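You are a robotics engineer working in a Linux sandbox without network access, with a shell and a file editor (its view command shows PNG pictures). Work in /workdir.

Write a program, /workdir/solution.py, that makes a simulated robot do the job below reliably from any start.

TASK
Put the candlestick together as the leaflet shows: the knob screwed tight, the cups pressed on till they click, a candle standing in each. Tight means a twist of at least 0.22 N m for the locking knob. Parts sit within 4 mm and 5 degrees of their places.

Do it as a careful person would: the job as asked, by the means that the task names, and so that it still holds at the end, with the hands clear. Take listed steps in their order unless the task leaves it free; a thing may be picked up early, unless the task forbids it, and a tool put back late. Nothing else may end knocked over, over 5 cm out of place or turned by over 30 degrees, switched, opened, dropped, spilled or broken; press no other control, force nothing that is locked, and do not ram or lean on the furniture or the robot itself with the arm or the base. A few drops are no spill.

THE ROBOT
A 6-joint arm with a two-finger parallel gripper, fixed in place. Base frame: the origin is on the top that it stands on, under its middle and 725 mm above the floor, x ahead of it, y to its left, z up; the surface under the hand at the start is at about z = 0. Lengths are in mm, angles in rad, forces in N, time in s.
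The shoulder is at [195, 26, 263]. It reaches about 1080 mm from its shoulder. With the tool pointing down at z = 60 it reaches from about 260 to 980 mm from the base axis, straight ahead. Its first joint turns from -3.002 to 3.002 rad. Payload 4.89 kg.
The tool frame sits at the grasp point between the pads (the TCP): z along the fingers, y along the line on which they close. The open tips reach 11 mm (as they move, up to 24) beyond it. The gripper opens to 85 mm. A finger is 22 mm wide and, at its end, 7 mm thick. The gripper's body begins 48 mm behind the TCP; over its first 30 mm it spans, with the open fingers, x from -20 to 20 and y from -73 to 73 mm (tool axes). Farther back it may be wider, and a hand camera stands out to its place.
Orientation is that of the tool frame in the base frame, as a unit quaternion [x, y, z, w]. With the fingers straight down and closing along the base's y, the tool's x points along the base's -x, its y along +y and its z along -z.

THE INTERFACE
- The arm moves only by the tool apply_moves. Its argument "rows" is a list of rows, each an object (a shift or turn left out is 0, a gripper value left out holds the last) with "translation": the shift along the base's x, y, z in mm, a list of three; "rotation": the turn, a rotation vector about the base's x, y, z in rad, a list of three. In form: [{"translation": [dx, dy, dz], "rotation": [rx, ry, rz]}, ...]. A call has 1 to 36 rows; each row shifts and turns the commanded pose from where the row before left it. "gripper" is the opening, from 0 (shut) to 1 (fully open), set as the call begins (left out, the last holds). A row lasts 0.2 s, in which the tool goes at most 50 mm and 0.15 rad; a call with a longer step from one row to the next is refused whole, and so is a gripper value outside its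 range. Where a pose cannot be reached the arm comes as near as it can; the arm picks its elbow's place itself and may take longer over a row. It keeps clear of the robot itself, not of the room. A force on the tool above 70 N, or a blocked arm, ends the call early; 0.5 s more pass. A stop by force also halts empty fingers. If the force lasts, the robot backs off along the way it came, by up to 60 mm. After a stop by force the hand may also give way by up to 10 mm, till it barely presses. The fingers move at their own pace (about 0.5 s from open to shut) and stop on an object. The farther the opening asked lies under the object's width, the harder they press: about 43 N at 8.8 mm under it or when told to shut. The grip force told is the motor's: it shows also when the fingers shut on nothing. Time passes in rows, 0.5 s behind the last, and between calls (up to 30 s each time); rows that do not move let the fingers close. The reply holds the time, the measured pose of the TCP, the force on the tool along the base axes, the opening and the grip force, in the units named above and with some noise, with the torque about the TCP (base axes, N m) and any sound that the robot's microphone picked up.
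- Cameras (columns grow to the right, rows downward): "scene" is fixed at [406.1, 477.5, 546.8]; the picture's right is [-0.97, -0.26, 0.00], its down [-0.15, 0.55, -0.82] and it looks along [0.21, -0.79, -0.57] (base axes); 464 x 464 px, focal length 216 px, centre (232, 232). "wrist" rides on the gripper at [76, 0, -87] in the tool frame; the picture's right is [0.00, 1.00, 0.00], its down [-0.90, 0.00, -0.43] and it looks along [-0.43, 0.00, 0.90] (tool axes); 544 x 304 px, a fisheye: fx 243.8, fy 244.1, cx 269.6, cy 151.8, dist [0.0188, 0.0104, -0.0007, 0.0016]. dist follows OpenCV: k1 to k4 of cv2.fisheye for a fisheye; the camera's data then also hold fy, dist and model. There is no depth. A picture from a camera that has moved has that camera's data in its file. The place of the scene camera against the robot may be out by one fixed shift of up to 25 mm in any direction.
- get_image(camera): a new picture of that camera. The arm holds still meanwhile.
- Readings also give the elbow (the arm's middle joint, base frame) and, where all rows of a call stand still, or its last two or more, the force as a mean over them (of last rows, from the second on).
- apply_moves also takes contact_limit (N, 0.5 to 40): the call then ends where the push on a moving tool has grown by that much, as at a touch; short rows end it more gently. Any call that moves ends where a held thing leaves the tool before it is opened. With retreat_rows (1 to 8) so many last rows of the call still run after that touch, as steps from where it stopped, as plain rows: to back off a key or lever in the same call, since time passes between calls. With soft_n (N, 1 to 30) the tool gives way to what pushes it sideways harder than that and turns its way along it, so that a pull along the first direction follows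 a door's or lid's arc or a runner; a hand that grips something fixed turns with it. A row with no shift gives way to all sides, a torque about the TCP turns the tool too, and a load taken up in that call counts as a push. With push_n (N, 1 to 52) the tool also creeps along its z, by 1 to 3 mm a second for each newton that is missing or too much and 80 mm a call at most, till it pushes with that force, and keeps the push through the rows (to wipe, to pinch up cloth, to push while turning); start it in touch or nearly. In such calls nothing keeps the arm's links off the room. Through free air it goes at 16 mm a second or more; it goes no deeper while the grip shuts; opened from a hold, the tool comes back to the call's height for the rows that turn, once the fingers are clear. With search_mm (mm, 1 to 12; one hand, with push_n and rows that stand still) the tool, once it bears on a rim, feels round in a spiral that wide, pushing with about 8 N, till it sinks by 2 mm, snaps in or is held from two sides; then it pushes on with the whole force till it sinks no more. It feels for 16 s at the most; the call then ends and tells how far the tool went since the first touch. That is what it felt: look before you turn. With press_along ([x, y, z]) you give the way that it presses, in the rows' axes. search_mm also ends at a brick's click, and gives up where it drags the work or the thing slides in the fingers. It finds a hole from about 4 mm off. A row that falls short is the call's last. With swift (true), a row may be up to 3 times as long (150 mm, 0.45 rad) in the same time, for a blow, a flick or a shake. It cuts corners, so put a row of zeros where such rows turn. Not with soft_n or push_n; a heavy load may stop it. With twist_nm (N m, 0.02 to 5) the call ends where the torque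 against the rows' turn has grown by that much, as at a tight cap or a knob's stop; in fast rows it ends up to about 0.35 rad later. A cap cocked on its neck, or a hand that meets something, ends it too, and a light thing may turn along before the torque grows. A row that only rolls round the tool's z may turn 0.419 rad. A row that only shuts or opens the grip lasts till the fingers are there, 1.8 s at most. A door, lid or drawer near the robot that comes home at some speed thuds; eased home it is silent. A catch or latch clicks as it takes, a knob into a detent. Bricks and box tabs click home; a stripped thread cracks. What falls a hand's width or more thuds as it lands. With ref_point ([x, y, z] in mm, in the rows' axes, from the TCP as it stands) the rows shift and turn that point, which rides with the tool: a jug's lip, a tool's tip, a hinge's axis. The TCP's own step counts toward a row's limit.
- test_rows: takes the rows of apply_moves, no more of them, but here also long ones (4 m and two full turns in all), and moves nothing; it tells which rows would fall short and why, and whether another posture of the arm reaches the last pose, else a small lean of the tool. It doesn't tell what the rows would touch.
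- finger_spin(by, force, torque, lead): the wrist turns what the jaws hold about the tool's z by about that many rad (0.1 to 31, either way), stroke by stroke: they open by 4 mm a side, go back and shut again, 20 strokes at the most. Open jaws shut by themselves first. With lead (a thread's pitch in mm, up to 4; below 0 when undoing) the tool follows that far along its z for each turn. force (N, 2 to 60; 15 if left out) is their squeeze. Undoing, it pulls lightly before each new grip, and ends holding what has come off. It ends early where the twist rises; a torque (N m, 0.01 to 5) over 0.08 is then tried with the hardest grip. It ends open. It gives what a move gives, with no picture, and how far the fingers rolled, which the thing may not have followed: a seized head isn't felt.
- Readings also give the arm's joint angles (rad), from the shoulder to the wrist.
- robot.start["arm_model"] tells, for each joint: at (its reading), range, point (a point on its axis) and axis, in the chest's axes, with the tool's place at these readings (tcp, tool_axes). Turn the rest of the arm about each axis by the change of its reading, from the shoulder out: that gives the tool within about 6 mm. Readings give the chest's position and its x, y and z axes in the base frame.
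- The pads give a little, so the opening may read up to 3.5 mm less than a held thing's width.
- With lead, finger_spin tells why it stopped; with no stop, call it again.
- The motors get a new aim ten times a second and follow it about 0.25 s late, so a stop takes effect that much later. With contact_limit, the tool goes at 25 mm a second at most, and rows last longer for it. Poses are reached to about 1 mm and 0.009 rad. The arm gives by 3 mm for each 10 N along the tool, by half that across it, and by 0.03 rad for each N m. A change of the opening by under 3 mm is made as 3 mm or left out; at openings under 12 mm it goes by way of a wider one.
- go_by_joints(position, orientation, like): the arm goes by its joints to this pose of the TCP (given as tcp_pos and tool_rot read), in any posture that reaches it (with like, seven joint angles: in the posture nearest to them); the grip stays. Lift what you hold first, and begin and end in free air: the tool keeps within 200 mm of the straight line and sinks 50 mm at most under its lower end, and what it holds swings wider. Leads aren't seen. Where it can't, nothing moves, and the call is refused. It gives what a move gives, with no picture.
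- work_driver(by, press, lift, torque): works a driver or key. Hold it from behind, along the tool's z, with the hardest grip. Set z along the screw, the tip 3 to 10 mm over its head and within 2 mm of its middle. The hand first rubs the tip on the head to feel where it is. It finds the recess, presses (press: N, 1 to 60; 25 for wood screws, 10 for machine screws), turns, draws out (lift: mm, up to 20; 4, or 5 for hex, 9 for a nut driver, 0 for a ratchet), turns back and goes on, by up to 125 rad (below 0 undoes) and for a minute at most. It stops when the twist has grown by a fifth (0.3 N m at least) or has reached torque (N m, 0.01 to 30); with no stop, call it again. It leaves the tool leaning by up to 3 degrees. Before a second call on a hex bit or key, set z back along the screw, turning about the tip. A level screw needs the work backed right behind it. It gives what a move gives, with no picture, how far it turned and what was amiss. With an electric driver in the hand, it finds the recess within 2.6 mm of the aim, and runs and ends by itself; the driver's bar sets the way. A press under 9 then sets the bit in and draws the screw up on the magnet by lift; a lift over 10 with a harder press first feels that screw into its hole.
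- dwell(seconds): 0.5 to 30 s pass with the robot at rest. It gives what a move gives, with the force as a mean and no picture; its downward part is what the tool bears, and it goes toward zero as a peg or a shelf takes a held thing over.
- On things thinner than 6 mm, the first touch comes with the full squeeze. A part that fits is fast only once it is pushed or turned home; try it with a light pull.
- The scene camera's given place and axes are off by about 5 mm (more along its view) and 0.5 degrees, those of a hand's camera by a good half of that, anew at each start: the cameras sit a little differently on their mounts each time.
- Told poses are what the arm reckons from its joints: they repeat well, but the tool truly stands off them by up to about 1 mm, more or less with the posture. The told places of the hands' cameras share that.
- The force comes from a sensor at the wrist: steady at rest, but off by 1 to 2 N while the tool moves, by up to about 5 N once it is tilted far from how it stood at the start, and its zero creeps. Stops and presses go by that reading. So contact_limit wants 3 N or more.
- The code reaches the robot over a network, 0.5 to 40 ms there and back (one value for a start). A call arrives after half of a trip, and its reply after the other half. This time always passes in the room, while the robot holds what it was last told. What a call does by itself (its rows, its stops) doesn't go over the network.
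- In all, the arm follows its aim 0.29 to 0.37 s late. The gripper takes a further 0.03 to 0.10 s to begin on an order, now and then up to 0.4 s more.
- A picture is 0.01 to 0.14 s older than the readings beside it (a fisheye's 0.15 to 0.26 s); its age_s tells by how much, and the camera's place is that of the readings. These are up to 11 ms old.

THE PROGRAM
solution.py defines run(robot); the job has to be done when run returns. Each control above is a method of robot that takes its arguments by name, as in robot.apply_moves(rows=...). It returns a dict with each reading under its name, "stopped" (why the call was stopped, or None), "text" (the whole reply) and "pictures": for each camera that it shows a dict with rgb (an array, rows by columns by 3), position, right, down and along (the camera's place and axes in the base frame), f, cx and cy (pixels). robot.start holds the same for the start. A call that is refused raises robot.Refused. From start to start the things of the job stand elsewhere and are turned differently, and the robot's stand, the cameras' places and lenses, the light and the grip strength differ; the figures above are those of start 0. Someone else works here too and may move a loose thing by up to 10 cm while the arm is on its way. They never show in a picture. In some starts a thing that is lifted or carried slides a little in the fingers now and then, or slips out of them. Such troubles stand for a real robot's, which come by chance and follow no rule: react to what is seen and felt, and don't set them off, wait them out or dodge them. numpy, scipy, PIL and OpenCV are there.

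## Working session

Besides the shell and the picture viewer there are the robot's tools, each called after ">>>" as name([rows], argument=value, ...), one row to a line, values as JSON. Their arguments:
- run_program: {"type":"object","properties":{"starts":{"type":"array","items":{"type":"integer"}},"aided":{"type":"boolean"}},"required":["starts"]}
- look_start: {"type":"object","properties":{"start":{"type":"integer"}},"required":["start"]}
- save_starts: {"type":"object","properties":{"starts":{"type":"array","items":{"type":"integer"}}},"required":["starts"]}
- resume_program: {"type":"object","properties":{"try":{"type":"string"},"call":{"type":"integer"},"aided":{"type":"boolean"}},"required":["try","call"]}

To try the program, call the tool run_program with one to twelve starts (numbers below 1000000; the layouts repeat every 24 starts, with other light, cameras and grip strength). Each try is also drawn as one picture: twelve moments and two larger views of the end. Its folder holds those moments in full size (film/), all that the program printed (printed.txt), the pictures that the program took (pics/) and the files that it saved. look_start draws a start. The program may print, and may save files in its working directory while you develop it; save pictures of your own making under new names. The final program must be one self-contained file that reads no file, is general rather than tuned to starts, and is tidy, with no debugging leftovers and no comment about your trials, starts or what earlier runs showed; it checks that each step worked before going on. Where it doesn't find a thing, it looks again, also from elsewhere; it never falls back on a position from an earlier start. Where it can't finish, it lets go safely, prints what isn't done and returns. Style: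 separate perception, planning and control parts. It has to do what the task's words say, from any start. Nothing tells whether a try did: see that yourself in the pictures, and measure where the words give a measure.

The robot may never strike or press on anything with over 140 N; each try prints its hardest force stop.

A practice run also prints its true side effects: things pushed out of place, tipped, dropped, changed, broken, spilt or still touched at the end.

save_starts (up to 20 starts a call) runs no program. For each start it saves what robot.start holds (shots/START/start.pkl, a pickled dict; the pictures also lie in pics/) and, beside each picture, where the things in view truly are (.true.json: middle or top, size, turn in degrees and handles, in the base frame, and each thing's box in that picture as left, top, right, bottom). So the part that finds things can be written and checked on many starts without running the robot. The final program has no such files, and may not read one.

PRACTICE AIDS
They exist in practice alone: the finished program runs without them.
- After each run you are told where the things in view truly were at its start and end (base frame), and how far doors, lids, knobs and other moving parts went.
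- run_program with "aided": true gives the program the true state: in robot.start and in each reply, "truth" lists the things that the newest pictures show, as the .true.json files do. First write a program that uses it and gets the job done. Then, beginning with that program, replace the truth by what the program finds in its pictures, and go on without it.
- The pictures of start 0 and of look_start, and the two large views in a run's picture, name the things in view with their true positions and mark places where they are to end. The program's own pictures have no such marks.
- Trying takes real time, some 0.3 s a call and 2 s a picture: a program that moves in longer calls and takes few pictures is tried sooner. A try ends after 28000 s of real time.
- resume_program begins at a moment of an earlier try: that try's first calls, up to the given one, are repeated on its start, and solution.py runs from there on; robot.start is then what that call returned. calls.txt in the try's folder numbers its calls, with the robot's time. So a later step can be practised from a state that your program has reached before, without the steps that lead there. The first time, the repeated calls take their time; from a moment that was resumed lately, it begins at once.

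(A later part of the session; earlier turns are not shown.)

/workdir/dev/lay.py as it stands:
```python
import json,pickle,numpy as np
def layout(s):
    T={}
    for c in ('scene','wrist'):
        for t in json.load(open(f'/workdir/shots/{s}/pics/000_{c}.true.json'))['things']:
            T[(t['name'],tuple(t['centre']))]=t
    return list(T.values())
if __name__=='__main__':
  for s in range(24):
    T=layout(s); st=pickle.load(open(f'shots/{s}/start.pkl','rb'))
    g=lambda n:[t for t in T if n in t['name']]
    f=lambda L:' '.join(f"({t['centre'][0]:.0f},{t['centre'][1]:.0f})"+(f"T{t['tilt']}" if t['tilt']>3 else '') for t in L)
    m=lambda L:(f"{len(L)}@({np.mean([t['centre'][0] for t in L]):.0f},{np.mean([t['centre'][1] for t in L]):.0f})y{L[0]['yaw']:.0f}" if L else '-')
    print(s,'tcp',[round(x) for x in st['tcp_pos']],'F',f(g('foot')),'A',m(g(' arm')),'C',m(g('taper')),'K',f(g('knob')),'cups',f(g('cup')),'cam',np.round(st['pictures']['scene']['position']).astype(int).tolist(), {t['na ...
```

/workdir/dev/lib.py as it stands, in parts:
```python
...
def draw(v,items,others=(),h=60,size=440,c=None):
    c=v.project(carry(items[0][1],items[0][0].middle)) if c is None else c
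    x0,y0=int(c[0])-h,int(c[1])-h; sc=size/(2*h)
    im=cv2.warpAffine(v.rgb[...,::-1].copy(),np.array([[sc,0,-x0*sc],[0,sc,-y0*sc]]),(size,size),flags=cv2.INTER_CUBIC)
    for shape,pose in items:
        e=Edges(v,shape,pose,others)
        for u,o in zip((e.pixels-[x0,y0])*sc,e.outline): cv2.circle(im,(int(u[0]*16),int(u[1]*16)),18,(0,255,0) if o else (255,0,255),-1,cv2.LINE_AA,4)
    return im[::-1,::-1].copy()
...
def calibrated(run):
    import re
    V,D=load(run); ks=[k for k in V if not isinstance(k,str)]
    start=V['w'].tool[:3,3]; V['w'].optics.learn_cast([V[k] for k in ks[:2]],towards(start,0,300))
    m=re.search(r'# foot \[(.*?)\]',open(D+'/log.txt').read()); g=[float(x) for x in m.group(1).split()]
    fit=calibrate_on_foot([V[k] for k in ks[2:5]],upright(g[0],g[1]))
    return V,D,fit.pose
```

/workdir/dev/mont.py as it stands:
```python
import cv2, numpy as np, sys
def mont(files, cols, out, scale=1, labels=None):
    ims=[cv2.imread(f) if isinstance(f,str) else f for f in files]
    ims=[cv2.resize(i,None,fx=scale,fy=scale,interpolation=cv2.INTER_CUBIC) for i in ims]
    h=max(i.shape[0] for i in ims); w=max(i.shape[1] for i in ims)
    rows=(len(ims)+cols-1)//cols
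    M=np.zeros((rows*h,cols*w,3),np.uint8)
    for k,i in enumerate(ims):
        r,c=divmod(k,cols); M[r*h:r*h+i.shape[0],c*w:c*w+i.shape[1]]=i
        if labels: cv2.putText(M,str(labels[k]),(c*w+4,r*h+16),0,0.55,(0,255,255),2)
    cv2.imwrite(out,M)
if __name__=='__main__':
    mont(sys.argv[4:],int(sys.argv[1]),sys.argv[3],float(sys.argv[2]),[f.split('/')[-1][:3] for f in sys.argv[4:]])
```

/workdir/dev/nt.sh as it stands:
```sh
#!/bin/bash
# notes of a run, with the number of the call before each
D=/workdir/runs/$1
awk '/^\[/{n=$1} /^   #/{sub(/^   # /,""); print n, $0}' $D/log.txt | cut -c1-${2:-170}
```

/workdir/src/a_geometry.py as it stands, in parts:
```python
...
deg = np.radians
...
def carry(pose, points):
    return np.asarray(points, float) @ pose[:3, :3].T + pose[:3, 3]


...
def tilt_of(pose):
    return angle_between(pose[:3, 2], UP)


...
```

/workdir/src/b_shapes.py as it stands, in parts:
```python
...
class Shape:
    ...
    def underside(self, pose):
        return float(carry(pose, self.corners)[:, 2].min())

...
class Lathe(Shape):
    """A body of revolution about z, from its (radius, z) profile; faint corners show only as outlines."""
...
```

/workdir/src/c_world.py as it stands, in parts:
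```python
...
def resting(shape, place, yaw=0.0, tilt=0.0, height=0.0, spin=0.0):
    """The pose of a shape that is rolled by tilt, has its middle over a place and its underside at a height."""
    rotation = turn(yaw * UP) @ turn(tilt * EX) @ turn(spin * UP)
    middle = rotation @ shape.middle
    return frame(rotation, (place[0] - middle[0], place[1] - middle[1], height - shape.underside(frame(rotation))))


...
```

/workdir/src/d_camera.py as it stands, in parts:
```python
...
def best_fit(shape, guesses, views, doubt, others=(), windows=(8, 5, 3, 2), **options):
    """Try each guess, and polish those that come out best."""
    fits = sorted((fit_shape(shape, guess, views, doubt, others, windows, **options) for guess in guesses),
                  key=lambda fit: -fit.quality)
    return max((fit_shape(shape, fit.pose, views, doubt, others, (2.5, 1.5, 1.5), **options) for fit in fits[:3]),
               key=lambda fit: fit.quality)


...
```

```bash
cd /workdir; cat dev/drop.py; cat dev/harness.py; dev/nt.sh 029_start272 220 | head -120
```

```text
# dev only: lets parts fall now and then
PATIENCE=60
_rng=None
_move=Hand.move
def _dropping(self,*goals,**kw):
    global _rng
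    if _rng is None: _rng=np.random.default_rng(int(abs(self.robot.start['tcp_pos'][0]*10+self.robot.start['pictures']['scene']['position'][0]*10)))
    h=self.held
    if h and kw.get('settle')==2 and goals and not getattr(h,'diced',0):
        h.diced=1
        if _rng.random()<DROP.get(h.kind.name,0):
            rows=rows_through([self.pose,*goals]); k=int(_rng.integers(0,6))
            if k: self.run(rows[:k])
            self.robot.apply_moves(rows=[STILL]*3,gripper=(self.width+15)/85)
            note('DROPPED',h.kind.name,self.pose[:3,3])
            self.run([STILL]*3,max(self.held_width-12,0))
    return _move(self,*goals,**kw)
Hand.move=_dropping
_ex=Scout.examine
def _examine(self,part):
    r=_ex(self,part); T=self.hand.robot.truth
    if T:
        T=sorted([t for t in T if t['name'].endswith(part.kind.name)],key=lambda t:norm(np.array(t['centre'])-part.middle))[:1]
        note('truth',[(np.array(t['centre']),t['tilt']) for t in T])
    return r
Scout.examine=_examine
DROP={'arm':0.3,'knob':0.5,'cup':0.3,'candle':0.3}
import pickle as _pk
np.set_printoptions(precision=2,suppress=True,linewidth=200)
class Spy:
    """dev only: logs calls and saves pictures"""
    def __init__(s,robot,verbose=True):
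        s.r=robot; s.start=robot.start; s.Refused=robot.Refused; s.n=0; s.last=robot.start; s.truth=robot.start.get('truth'); s.verbose=verbose
        s.log=open('log.txt','w')
        _pk.dump(dict(robot.start),open('start.pkl','wb'))
    def __getattr__(s,name):
        def f(**kw):
            s.n+=1
            r=getattr(s.r,name)(**kw)
            if r.get('truth') is not None: s.truth=r['truth']
            if name=='get_image':
                _pk.dump(dict(r['pictures'][kw['camera']],width=s.last['grip_width'],tcp=s.last['tcp_pos'],rot=s.last['tool_rot'],truth=r.get('truth')),open(f'v{s.n:03d}.pkl','wb'))
                s.log.write(f'[{s.n}] picture {kw["camera"]}\n')
            elif name=='test_rows': s.log.write(f'[{s.n}] test {r["text"]}\n')
            else:
                s.last=r
                skip=('time','tcp_pos','tool_rot','force:','torque','grip_','joint','elbow','chest')
                extra=' | '.join(l for l in r['text'].split('\n') if not l.startswith(skip))
                o={k:v for k,v in kw.items() if k!='rows'}
                s.log.write(f"[{s.n}] t={r['time']} {name} {len(kw.get('rows',[]))} {o} p={r['tcp_pos']} R={r['tool_rot']} q={r['joint angles'][:2]} F={r['force']} M={r['torque']} w={r['grip_width']} g={r['grip_force']} stopped={r['stopped']} {extra}\n")
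            s.log.flush()
            return r
        return f
    def say(s,*a):
        s.log.write('   # '+' '.join(str(x) for x in a)+'\n'); s.log.flush()
    def things(s,name): return [t for t in s.truth if name in t['name']]
_SPY=[]
def spy(robot):
    _SPY.append(Spy(robot)); return _SPY[-1]
def _fmt(x):
    if isinstance(x,(float,np.floating)): return f'{x:.2f}'
    if isinstance(x,np.ndarray): return '['+' '.join(f'{v:.1f}' for v in x.ravel())+']'
    if isinstance(x,(tuple,list)): return '('+' '.join(_fmt(v) for v in x)+')'
    return str(x)
def note(*a):
    if _SPY: _SPY[-1].say(*[_fmt(x) for x in a])
[7] leaflet scores [0.4 0.1 0.1 0.0 0.4 0.4 0.4 0.4] [-90.0 49.0 56.0 -171.0 -90.0 -90.0 -90.0 -90.0]
[7] leaflet ([617.7 -569.8] -89.73)
[16] foot [605.0 -290.0 0.0] 0.93 [606.4 -288.8 -0.2] [-0.4 -0.4 -0.2]
[25] leaflet scores [0.6 0.1 0.1 0.0 0.1 0.7 0.7 0.7] [-86.0 49.0 49.0 164.0 -108.0 -89.0 -89.0 -89.0]
[25] leaflet ([606.6 -569.1] -89.07)
[25] spot arm ((0.44 (746.00 -238.00 40.00) True) (0.33 (860.00 -291.00 40.00) True) (0.32 (784.00 -256.00 40.00) True) (0.31 (822.00 -274.00 40.00) True) (0.16 (802.00 -210.00 40.00) False) (0.15 (760.00 -292.00 40.00) 
[25] spot candle ((0.57 (291.00 -349.00 54.00) True) (0.54 (385.00 -379.00 54.00) True) (0.52 (434.00 -393.00 54.00) True) (0.47 (338.00 -364.00 54.00) True) (0.18 (540.00 -406.00 54.00) False) (0.11 (139.00 -258.00 54.0
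[25] spot knob ((0.74 (448.00 -97.00 20.00) True))
[25] spot cup ((0.58 (540.00 -409.00 17.00) True) (0.45 (138.00 -259.00 18.00) False) (0.41 (459.00 -181.00 17.00) True) (0.38 (535.00 -156.00 17.00) True))
[28] pick arm (45 20 0 0 10.00) 17 0.75 [-0.6 -1.1 0.3] [745.7 -237.8 39.8]
[29] at grip [-0.3 0.2 0.1]
[34] held arm 0.83 [-0.2 0.0 0.5] [-0.0 0.2 -0.1]
[34] carrier 3 0.91 [0.0 0.2 0.1] [0.0 -0.0 0.0]
[36] insert arm -0.32 [0.2 0.1] [0.4 -0.1 1.2]
[39] confirm arm 3 0.74 [-0.2 -0.1 0.5] 0.90
[42] pick arm (45 20 0 0 10.00) 16 0.77 [-1.4 -0.9 0.5] [783.9 -255.6 39.6]
[43] at grip [0.5 -0.3 -0.1]
[48] held arm 0.92 [-0.7 0.1 0.2] [-0.0 0.0 -0.2]
[48] carrier 2 0.92 [0.4 0.0 0.1] [0.0 -0.0 -0.1]
[50] insert arm -0.15 [0.0 0.3] [-0.2 -0.2 0.5]
[53] confirm arm 2 0.72 [-3.4 1.0 1.9] 2.46
[56] pick arm (45 20 0 0 10.00) 19 0.87 [-1.5 -1.2 0.5] [822.0 -273.7 39.7]
[57] at grip [-0.7 0.2 -1.0]
[62] DROPPED arm [828.5 -256.3 205.7]
[63] SETBACK the arm slipped out of the fingers
[82] spot arm ((0.45 (820.00 -275.00 40.00) True) (0.29 (864.00 -281.00 40.00) False) (0.15 (895.00 -235.00 40.00) False) (0.12 (843.00 -273.00 5.00) False))
[82] spot candle ((0.64 (433.00 -394.00 54.00) True) (0.61 (136.00 -257.00 54.00) True) (0.53 (337.00 -364.00 54.00) True) (0.52 (385.00 -379.00 54.00) True) (0.50 (289.00 -350.00 54.00) True) (0.17 (459.00 -179.00 54.00
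[82] spot knob ((0.70 (448.00 -96.00 20.00) True))
[82] spot cup ((0.59 (459.00 -181.00 17.00) True) (0.57 (540.00 -410.00 17.00) True) (0.48 (535.00 -155.00 17.00) False) (0.24 (278.00 -345.00 17.00) False) (0.20 (132.00 -261.00 18.00) False))
[91] holder 0.51 [6.4 -2.9 -0.1]
[91] examined arm 0.84 [858.1 -292.6 40.0] 0.45
[91] truth (([858.0 -293.0 40.0] 0))
[94] pick arm (45 20 0 0 10.00) 17 0.73 [0.3 -1.0 0.2] [820.3 -274.8 39.9]
[95] at grip [0.4 -0.7 0.2]
[100] held arm 0.85 [0.9 -0.1 -0.4] [0.1 0.2 0.1]
[100] carrier 0 0.89 [-0.6 -0.2 0.0] [0.0 -0.0 0.1]
[102] insert arm 0.23 [0.3 -0.1] [-0.1 -0.4 0.5]
[105] confirm arm 0 0.85 [-3.2 -0.0 1.8] 2.33
[108] pick arm (45 20 0 0 10.00) 25 0.73 [1.0 -0.6 -0.1] [858.1 -292.6 40.0]
[109] at grip [1.0 0.3 0.3]
[114] held arm 0.84 [-0.2 -0.0 -0.1] [-0.0 0.1 -0.0]
[114] carrier 1 0.67 [1.3 -0.4 0.1] [-0.0 -0.0 -0.1]
[116] insert arm 0.12 [-0.2 0.1] [-0.8 0.7 0.9]
[119] confirm arm 1 0.74 [-3.8 1.1 2.4] 2.48
[122] pick knob (0 11 0 None 32.30) 0 0.77 [1.5 -0.6 -0.8] [447.5 -95.9 20.0]
[123] at grip [0.1 -0.3 0.0]
[128] DROPPED knob [502.7 -162.1 175.7]
[129] SETBACK the knob slipped out of the fingers
[144] spot candle ((0.60 (433.00 -392.00 54.00) True) (0.59 (385.00 -378.00 54.00) True) (0.58 (338.00 -364.00 54.00) True) (0.53 (289.00 -350.00 54.00) True) (0.30 (137.00 -258.00 54.00) False) (0.21 (451.00 -187.00 54.
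[144] spot knob ((0.37 (375.00 -169.00 19.00) False))
[144] spot cup ((0.61 (453.00 -186.00 17.00) True) (0.51 (540.00 -410.00 17.00) False) (0.49 (138.00 -258.00 18.00) False) (0.46 (536.00 -155.00 17.00) True))
[153] holder 0.91 [0.1 -0.5 -0.5]
[153] examined knob 0.46 [375.9 -171.1 13.4] 8.55
[153] truth (([371.0 -168.0 19.0] 103))
[159] spot candle ((0.63 (385.00 -378.00 54.00) True) (0.60 (290.00 -350.00 54.00) True) (0.59 (433.00 -392.00 54.00) True) (0.54 (337.00 -364.00 54.00) True) (0.22 (137.00 -258.00 54.00) False) (0.21 (449.00 -186.00 54.
[159] spot knob ((0.39 (374.00 -168.00 20.00) False))
[159] spot cup ((0.60 (453.00 -186.00 17.00) True) (0.55 (540.00 -410.00 17.00) False) (0.51 (138.00 -257.00 18.00) True) (0.47 (536.00 -156.00 17.00) True))
[168] holder 0.78 [-0.1 -0.7 -0.3]
[168] examined knob 0.54 [375.6 -169.7 11.5] 6.05
[168] truth (([371.0 -168.0 19.0] 103))
[174] spot candle ((0.61 (385.00 -378.00 54.00) True) (0.60 (290.00 -350.00 54.00) True) (0.58 (433.00 -392.00 54.00) True) (0.53 (337.00 -364.00 54.00) True) (0.22 (137.00 -258.00 54.00) False) (0.19 (449.00 -186.00 54.
[174] spot knob ()
[174] spot cup ((0.59 (453.00 -186.00 17.00) True) (0.52 (540.00 -410.00 17.00) False) (0.51 (138.00 -257.00 18.00) True) (0.50 (536.00 -156.00 17.00) True))
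[180] spot candle ((0.58 (289.00 -350.00 54.00) True) (0.58 (433.00 -392.00 54.00) True) (0.56 (385.00 -379.00 54.00) True) (0.54 (337.00 -364.00 54.00) True) (0.36 (137.00 -258.00 54.00) True) (0.19 (449.00 -186.00 54.0
[180] spot knob ()
[180] spot cup ((0.64 (139.00 -258.00 17.00) True) (0.59 (453.00 -186.00 17.00) True) (0.51 (540.00 -410.00 17.00) False) (0.50 (536.00 -156.00 17.00) True))
[186] spot candle ((0.58 (289.00 -350.00 54.00) True) (0.58 (433.00 -392.00 54.00) True) (0.56 (385.00 -379.00 54.00) True) (0.54 (337.00 -364.00 54.00) True) (0.36 (137.00 -258.00 54.00) True) (0.19 (449.00 -186.00 54.0
[186] spot knob ()
[186] spot cup ((0.64 (139.00 -258.00 17.00) True) (0.59 (453.00 -186.00 17.00) True) (0.51 (540.00 -410.00 17.00) False) (0.50 (536.00 -156.00 17.00) True))
[192] spot candle ((0.57 (289.00 -350.00 54.00) True) (0.57 (433.00 -392.00 54.00) True) (0.55 (385.00 -379.00 54.00) True) (0.53 (337.00 -364.00 54.00) True) (0.23 (137.00 -259.00 54.00) False) (0.19 (449.00 -186.00 54.
[192] spot knob ()
[192] spot cup ((0.61 (138.00 -258.00 17.00) True) (0.59 (453.00 -186.00 17.00) True) (0.50 (536.00 -156.00 17.00) True) (0.50 (540.00 -410.00 17.00) False))
[201] examined knob 0.00 [607.6 -288.8 120.1] 3.09
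[201] truth (([371.0 -168.0 19.0] 103))
[201] SETBACK no loose knob was found
[214] spot candle ((0.65 (338.00 -364.00 54.00) True) (0.59 (433.00 -393.00 54.00) True) (0.55 (290.00 -350.00 54.00) True) (0.54 (386.00 -379.00 54.00) True) (0.30 (138.00 -259.00 54.00) False) (0.23 (536.00 -404.00 54.
[214] spot knob ()
[214] spot cup ((0.66 (138.00 -258.00 17.00) True) (0.60 (540.00 -410.00 17.00) True) (0.45 (453.00 -186.00 17.00) True) (0.42 (536.00 -155.00 18.00) True))
[220] spot candle ((0.64 (385.00 -378.00 54.00) True) (0.61 (338.00 -364.00 54.00) True) (0.58 (290.00 -350.00 54.00) True) (0.57 (433.00 -393.00 54.00) True) (0.23 (138.00 -260.00 54.00) False) (0.19 (538.00 -407.00 54.
[220] spot knob ()
[220] spot cup ((0.58 (540.00 -410.00 17.00) True) (0.48 (137.00 -259.00 18.00) False) (0.46 (453.00 -186.00 17.00) True) (0.44 (536.00 -156.00 17.00) True))
[226] spot candle ((0.63 (385.00 -378.00 54.00) True) (0.60 (338.00 -364.00 54.00) True) (0.58 (290.00 -350.00 54.00) True) (0.57 (433.00 -393.00 54.00) True) (0.23 (138.00 -260.00 54.00) False) (0.18 (538.00 -407.00 54.
[226] spot knob ()
[226] spot cup ((0.56 (540.00 -410.00 17.00) True) (0.48 (137.00 -259.00 18.00) False) (0.47 (453.00 -186.00 17.00) True) (0.47 (536.00 -156.00 17.00) True))
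[232] spot candle ((0.60 (433.00 -393.00 54.00) True) (0.60 (385.00 -379.00 54.00) True) (0.59 (337.00 -364.00 54.00) True) (0.58 (289.00 -350.00 54.00) True) (0.32 (138.00 -259.00 54.00) True) (0.18 (538.00 -407.00 54.0
[232] spot knob ()
[232] spot cup ((0.61 (139.00 -258.00 17.00) True) (0.55 (540.00 -410.00 17.00) True) (0.48 (453.00 -186.00 17.00) True) (0.47 (536.00 -156.00 17.00) True))
[238] spot candle ((0.60 (433.00 -393.00 54.00) True) (0.60 (385.00 -379.00 54.00) True) (0.59 (337.00 -364.00 54.00) True) (0.58 (289.00 -350.00 54.00) True) (0.32 (138.00 -259.00 54.00) True) (0.18 (538.00 -407.00 54.0
[238] spot knob ()
[238] spot cup ((0.61 (139.00 -258.00 17.00) True) (0.55 (540.00 -410.00 17.00) True) (0.48 (453.00 -186.00 17.00) True) (0.47 (536.00 -156.00 17.00) True))
[244] spot candle ((0.59 (385.00 -379.00 54.00) True) (0.59 (433.00 -393.00 54.00) True) (0.58 (337.00 -364.00 54.00) True) (0.57 (289.00 -350.00 54.00) True) (0.23 (138.00 -260.00 54.00) False) (0.17 (538.00 -407.00 54.
[244] spot knob ()
[244] spot cup ((0.62 (138.00 -258.00 17.00) True) (0.54 (540.00 -410.00 17.00) True) (0.48 (453.00 -186.00 17.00) True) (0.47 (536.00 -156.00 17.00) True))
[253] examined knob 0.00 [607.8 -288.9 119.4] 0.28
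[253] truth (([371.0 -168.0 19.0] 103))
[253] SETBACK no loose knob was found
[266] spot candle ((0.67 (385.00 -379.00 54.00) True) (0.66 (337.00 -364.00 54.00) True) (0.62 (433.00 -393.00 54.00) True) (0.53 (290.00 -350.00 54.00) True) (0.31 (137.00 -258.00 54.00) False) (0.27 (537.00 -397.00 54.
[266] spot knob ()
[266] spot cup ((0.63 (138.00 -258.00 17.00) True) (0.58 (540.00 -410.00 17.00) True) (0.46 (452.00 -186.00 17.00) True) (0.42 (536.00 -155.00 18.00) True))
[272] spot candle ((0.64 (338.00 -364.00 54.00) True) (0.62 (290.00 -350.00 54.00) True) (0.61 (433.00 -393.00 54.00) True) (0.61 (386.00 -379.00 54.00) True) (0.24 (138.00 -258.00 54.00) False) (0.18 (533.00 -407.00 54.
[272] spot knob ()
[272] spot cup ((0.61 (540.00 -410.00 17.00) True) (0.58 (138.00 -258.00 17.00) True) (0.50 (452.00 -186.00 17.00) True) (0.41 (536.00 -156.00 17.00) True))
[278] spot candle ((0.63 (338.00 -364.00 54.00) True) (0.62 (290.00 -350.00 54.00) True) (0.61 (433.00 -393.00 54.00) True) (0.60 (386.00 -379.00 54.00) True) (0.24 (138.00 -258.00 54.00) False) (0.17 (533.00 -407.00 54.
[278] spot knob ()
[278] spot cup ((0.58 (138.00 -258.00 17.00) True) (0.58 (540.00 -410.00 17.00) True) (0.47 (452.00 -186.00 17.00) True) (0.45 (535.00 -156.00 17.00) True))
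[284] spot candle ((0.63 (385.00 -379.00 54.00) True) (0.62 (433.00 -392.00 54.00) True) (0.59 (337.00 -364.00 54.00) True) (0.57 (289.00 -350.00 54.00) True) (0.35 (138.00 -258.00 54.00) True) (0.16 (533.00 -407.00 54.0
[284] spot knob ()
[284] spot cup ((0.64 (138.00 -258.00 17.00) True) (0.57 (540.00 -410.00 17.00) True) (0.49 (452.00 -186.00 17.00) True) (0.46 (535.00 -156.00 17.00) True))
[290] spot candle ((0.63 (385.00 -379.00 54.00) True) (0.62 (433.00 -392.00 54.00) True) (0.59 (337.00 -364.00 54.00) True) (0.57 (289.00 -350.00 54.00) True) (0.35 (138.00 -258.00 54.00) True) (0.16 (533.00 -407.00 54.0
[290] spot knob ()
[290] spot cup ((0.64 (138.00 -258.00 17.00) True) (0.57 (540.00 -410.00 17.00) True) (0.49 (452.00 -186.00 17.00) True) (0.45 (535.00 -156.00 17.00) True))
[296] spot candle ((0.62 (385.00 -379.00 54.00) True) (0.61 (433.00 -392.00 54.00) True) (0.58 (337.00 -364.00 54.00) True) (0.56 (289.00 -350.00 54.00) True) (0.20 (138.00 -260.00 54.00) False) (0.16 (533.00 -407.00 54.
[296] spot knob ()
[296] spot cup ((0.58 (138.00 -258.00 17.00) True) (0.57 (540.00 -410.00 17.00) True) (0.49 (452.00 -186.00 17.00) True) (0.45 (535.00 -156.00 17.00) True))
[305] examined knob 0.00 [608.1 -289.0 119.8] 2.96
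[305] truth (([371.0 -168.0 19.0] 103))
[305] SETBACK no loose knob was found
[318] spot candle ((0.65 (337.00 -364.00 54.00) True) (0.61 (385.00 -379.00 54.00) True) (0.56 (433.00 -393.00 54.00) True) (0.48 (290.00 -350.00 54.00) True) (0.30 (137.00 -258.00 54.00) False) (0.21 (537.00 -402.00 54.
[318] spot knob ()
[318] spot cup ((0.67 (138.00 -258.00 17.00) True) (0.63 (540.00 -410.00 17.00) True) (0.53 (453.00 -186.00 17.00) True) (0.44 (536.00 -156.00 18.00) True))
```

```bash
cd /workdir; cat dev/vw.py dev/lib.py dev/t18.py; dev/nt.sh 029_start287 220 | grep -n -i -E "knob|SETBACK|drop" | head -50
```

```text
import sys,pickle,glob,cv2,numpy as np
sys.path.insert(0,'/workdir/dev')
from mont import mont
# usage: vw.py run cols scale x0 y0 x1 y1 n...
run=glob.glob(f'/workdir/runs/{sys.argv[1]}*')[0]; cols,sc=int(sys.argv[2]),float(sys.argv[3]); x0,y0,x1,y1=map(int,sys.argv[4:8])
mont([np.ascontiguousarray(pickle.load(open(f'{run}/v{int(n):03d}.pkl','rb'))['rgb'][y0:y1,x0:x1,::-1][::-1,::-1]) for n in sys.argv[8:]],cols,'/workdir/view/a.png',sc,sys.argv[8:])
import sys,pickle,time,glob,json,os
for _f in sorted(glob.glob('/workdir/src/[a-z]_*.py')): exec(compile(open(_f).read(),_f,'exec'))
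def note(*a): pass
sys.path.insert(0,'/workdir/dev')
from mont import mont
from lay import layout
np.set_printoptions(precision=2,suppress=True,linewidth=200)
def load(run):
    D=sorted(glob.glob(f'/workdir/runs/{run}'))[-1]; O={'fisheye':Optics(),None:Optics()}; V={}
    st=pickle.load(open(D+'/start.pkl','rb'))
    V['s']=View(st['pictures']['scene'],O[None]); V['w']=View(st['pictures']['wrist'],O['fisheye'],st['grip_width'])
    for f in sorted(glob.glob(D+'/v*.pkl')):
        p=pickle.load(open(f,'rb')); m=p.get('model') if p.get('model')=='fisheye' else None
        V[int(os.path.basename(f)[1:-4])]=View(p,O[m],p['width'] if m else None)
    return V,D
def draw(v,items,others=(),h=60,size=440,c=None):
    c=v.project(carry(items[0][1],items[0][0].middle)) if c is None else c
    x0,y0=int(c[0])-h,int(c[1])-h; sc=size/(2*h)
    im=cv2.warpAffine(v.rgb[...,::-1].copy(),np.array([[sc,0,-x0*sc],[0,sc,-y0*sc]]),(size,size),flags=cv2.INTER_CUBIC)
    for shape,pose in items:
        e=Edges(v,shape,pose,others)
        for u,o in zip((e.pixels-[x0,y0])*sc,e.outline): cv2.circle(im,(int(u[0]*16),int(u[1]*16)),18,(0,255,0) if o else (255,0,255),-1,cv2.LINE_AA,4)
    return im[::-1,::-1].copy()
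def d6(a,b):
    d=inverse(a)@b; return np.r_[d[:3,3],np.degrees(turn_vector(d[:3,:3]))]
def calibrated(run):
    import re
    V,D=load(run); ks=[k for k in V if not isinstance(k,str)]
    start=V['w'].tool[:3,3]; V['w'].optics.learn_cast([V[k] for k in ks[:2]],towards(start,0,300))
    m=re.search(r'# foot \[(.*?)\]',open(D+'/log.txt').read()); g=[float(x) for x in m.group(1).split()]
    fit=calibrate_on_foot([V[k] for k in ks[2:5]],upright(g[0],g[1]))
    return V,D,fit.pose
import resource,tracemalloc
print('start',rss())
from lib import *
print('import',rss())
V,D,foot=calibrated(sys.argv[1]); print('cal',rss())
ks=[k for k in V if not isinstance(k,str)]
w=World(); w.foot=foot
first=[V['s'],V['w']]; views=[V[k] for k in ks[:2]]
start=V['w'].tool[:3,3]
first[0].optics.learn_cast(first[:1], towards(start, 0, 300)); print('cast',rss())
t=time.time(); L=find_leaflet(Chart(first+views,STAND)); print('leaflet',rss(),time.time()-t)
w.fixtures.update({LEAFLET:L,WALL:L})
S=Scout(None,w)
t=time.time(); S.take_stock([V[k] for k in ks[:8]]); print('stock',rss(),time.time()-t, len(w.chart._layers))
for p in w.loose: print(p.kind.name,p.middle.round(),p.sure)
here=frame(pointing_down(0),(450,-200,300))
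for k in KINDS[:2]:
    t=time.time(); plan_picks(w,w.loose_parts(k)[0],here); print('picks',rss(),time.time()-t)
p=w.loose_parts(ARMS)[0]
t=time.time(); fit_anyhow(ARMS,shifted(p.pose,(40,40,0)),[V[k] for k in ks[5:8]],w.solids(p)); print('anyhow',rss(),time.time()-t)
t=time.time(); S.take_stock([V[k] for k in ks[:8]]*2,ARMS); print('stock',rss(),time.time()-t, len(w.chart._layers))
8:[25] spot knob ((0.77 (299.00 -520.00 19.00) True))
18:[48] DROPPED arm [342.8 -319.8 207.2]
19:[49] SETBACK the arm slipped out of the fingers
22:[68] spot knob ((0.68 (298.00 -520.00 20.00) True))
32:[91] DROPPED arm [393.9 -151.7 163.4]
33:[92] SETBACK the arm slipped out of the fingers
36:[110] spot knob ((0.68 (298.00 -520.00 20.00) True))
50:[141] pick knob (0 11 -10 None 32.30) 76 0.84 [0.7 0.0 -0.3] [297.9 -520.2 19.5]
52:[147] held knob 0.72 [-0.2 0.1 -0.2] [0.1 0.0 0.0]
53:[149] put down knob 0.00 [-0.3 0.3 -0.3]
54:[154] pick knob (0 11 0 None 32.30) 0 0.80 [-0.5 0.3 -0.3] [520.0 -220.0 19.6]
56:[160] DROPPED knob [518.6 -220.2 127.0]
57:[161] SETBACK the knob slipped out of the fingers
59:[179] spot knob ((0.37 (509.00 -258.00 19.00) False))
61:[188] examined knob 0.46 [510.7 -258.7 12.4] 2.97
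64:[194] spot knob ((0.37 (509.00 -258.00 19.00) False))
66:[203] examined knob 0.51 [509.6 -265.2 16.2] 80.30
69:[209] spot knob ()
72:[215] spot knob ()
75:[221] spot knob ()
77:[230] examined knob 0.00 [262.7 -399.3 117.7] 2.23
79:[230] SETBACK no loose knob was found
81:[243] spot knob ()
84:[249] spot knob ()
87:[255] spot knob ()
90:[261] spot knob ()
93:[267] spot knob ()
95:[276] examined knob 0.00 [264.8 -399.4 117.2] 3.91
97:[276] SETBACK no loose knob was found
99:[289] spot knob ()
102:[295] spot knob ()
105:[301] spot knob ()
108:[307] spot knob ()
111:[313] spot knob ()
113:[322] examined knob 0.00 [263.2 -399.0 118.5] 3.42
115:[322] SETBACK no loose knob was found
117:[335] spot knob ()
120:[341] spot knob ()
123:[347] spot knob ()
126:[353] spot knob ()
129:[359] spot knob ()
131:[368] examined knob 0.00 [264.2 -400.3 118.9] 4.92
133:[368] SETBACK no loose knob was found
135:[381] spot knob ()
138:[387] spot knob ()
141:[393] spot knob ()
144:[399] spot knob ()
147:[405] spot knob ()
149:[414] examined knob 0.00 [264.7 -399.1 116.9] 2.80
151:[414] SETBACK no loose knob was found
```

```bash
cd /workdir; grep -E "picture" runs/029_start272/log.txt | sed -n 1,40p | tr '\n' ' '; echo; grep -E "picture" runs/029_start287/log.txt | sed -n 1,60p | tr '\n' ' '; echo; python3 dev/vw.py 029_start272 3 4 212 92 332 212 147 150 153 162 165 168; cp view/a.png view/b.png; python3 dev/vw.py 029_start287 3 4 212 92 332 212 182 185 188 197 200 203
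```

```text
[4] picture wrist [7] picture wrist [10] picture wrist [13] picture wrist [16] picture wrist [19] picture wrist [22] picture wrist [25] picture wrist [28] picture wrist [34] picture wrist [39] picture wrist [42] picture wrist [48] picture wrist [53] picture wrist [56] picture wrist [67] picture wrist [70] picture wrist [73] picture wrist [76] picture wrist [79] picture wrist [82] picture wrist [85] picture wrist [88] picture wrist [91] picture wrist [94] picture wrist [100] picture wrist [105] picture wrist [108] picture wrist [114] picture wrist [119] picture wrist [122] picture wrist [135] picture wrist [138] picture wrist [141] picture wrist [144] picture wrist [147] picture wrist [150] picture wrist [153] picture wrist [156] picture wrist [159] picture wrist 
[4] picture wrist [7] picture wrist [10] picture wrist [13] picture wrist [16] picture wrist [19] picture wrist [22] picture wrist [25] picture wrist [28] picture wrist [34] picture wrist [39] picture wrist [42] picture wrist [53] picture wrist [56] picture wrist [59] picture wrist [62] picture wrist [65] picture wrist [68] picture wrist [71] picture wrist [77] picture wrist [82] picture wrist [85] picture wrist [98] picture wrist [101] picture wrist [104] picture wrist [107] picture wrist [110] picture wrist [113] picture wrist [119] picture wrist [124] picture wrist [127] picture wrist [133] picture wrist [138] picture wrist [141] picture wrist [147] picture wrist [154] picture wrist [167] picture wrist [170] picture wrist [173] picture wrist [176] picture wrist [179] picture wrist [182] picture wrist [185] picture wrist [188] picture wrist [191] picture wrist [194] picture wrist [197] picture wrist [200] picture wrist [203] picture wrist [206] picture wrist [209] picture wrist [212] picture wrist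 [215] picture wrist [218] picture wrist [221] picture wrist [224] picture wrist [227] picture wrist [230] picture wrist [234] picture wrist [237] picture wrist 
```

View /workdir/view/b.png

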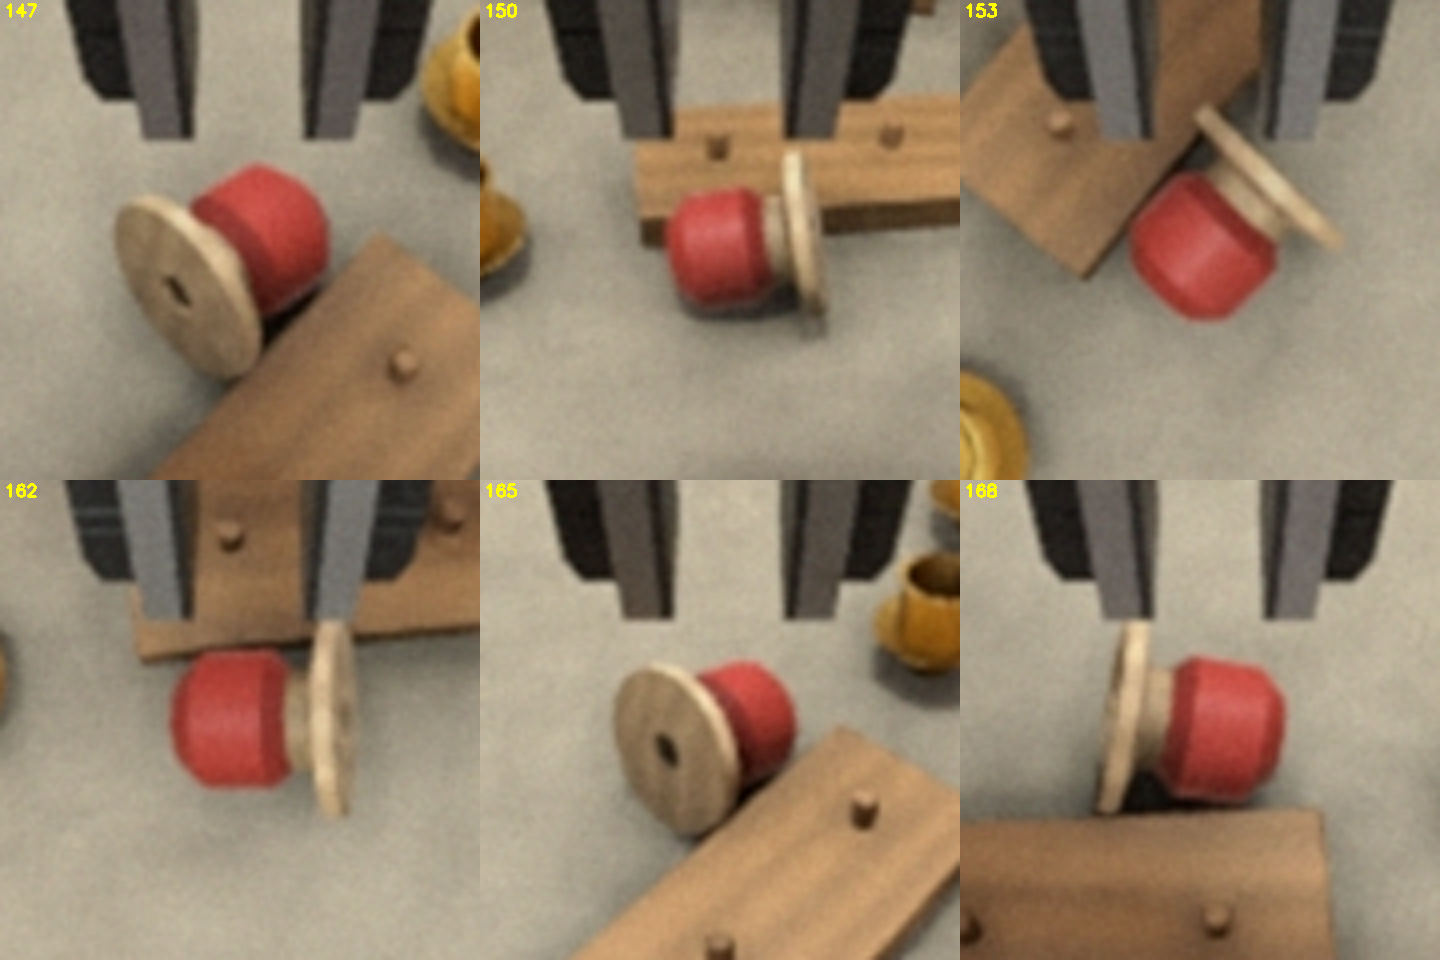

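View /workdir/view/a.png

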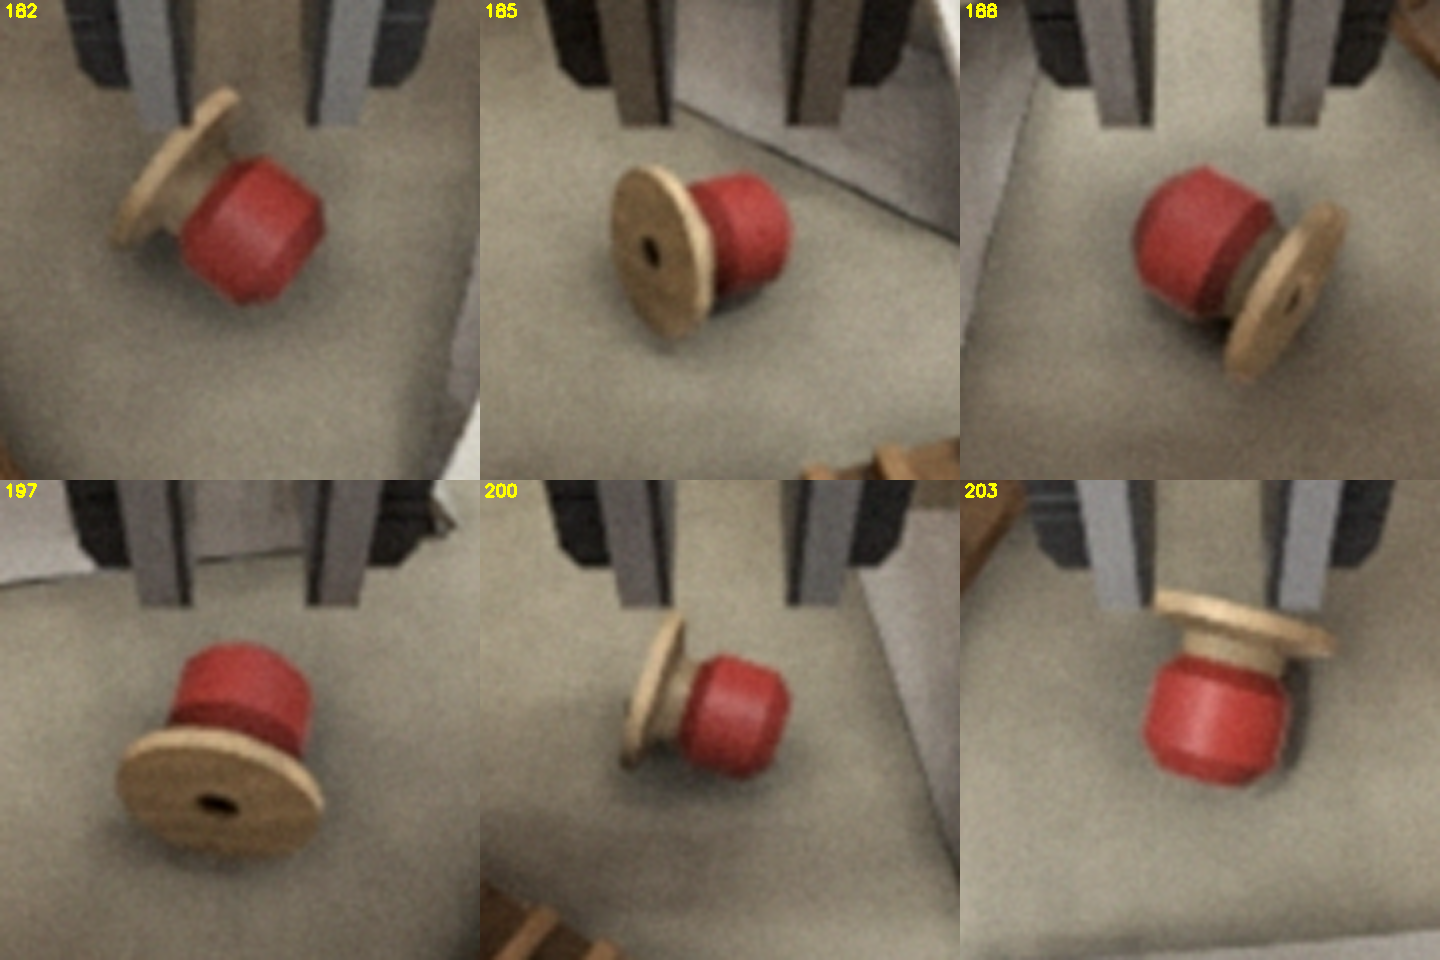

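```bash
cd /workdir/dev; cat > t21.py <<'EOF'
from lib import *
ims=[]
for run,ks,c in (('029_start272',[147,150,153,162,165,168],(371,-168)),('029_start287',[182,185,188,197,200,203],(512,-254))):
    V,D,foot=calibrated(run); vs=[V[k] for k in ks]
    K=Lathe([(0, 0), (23, 0), (23, 3.9), (11.6, 3.9), (11.6, 13), (16.2, 17.5), (16.2, 33), (10.8, 39.1), (0, 39.1)],'red', faint=(3,5))
    t=time.time()
    g=[resting(K,c,y,deg(103)) for y in np.arange(0,6.28,deg(15))]
    f=best_fit(K,g,vs,[4,4,3,.15,.15,.15],windows=(6,4,2.5)); print(time.time()-t,f.quality,carry(f.pose,K.middle),np.degrees(tilt_of(f.pose)),K.underside(f.pose))
    pickle.dump(f.pose,open(f'/tmp/knob_{run}.pkl','wb'))
    ims+=[draw(v,[(K,f.pose)],h=36,size=400) for v in vs]
mont(ims,4,'/workdir/view/a.png',1)
EOF
python3 t21.py
```

```text
2.3288207054138184 0.8219971056439942 [ 370.68 -168.77   18.86] 103.4836556184045 -0.02670472409926461
2.148275375366211 0.8202080237741456 [ 511.92 -253.72   19.02] 103.34274535070384 0.26782291735043984
```

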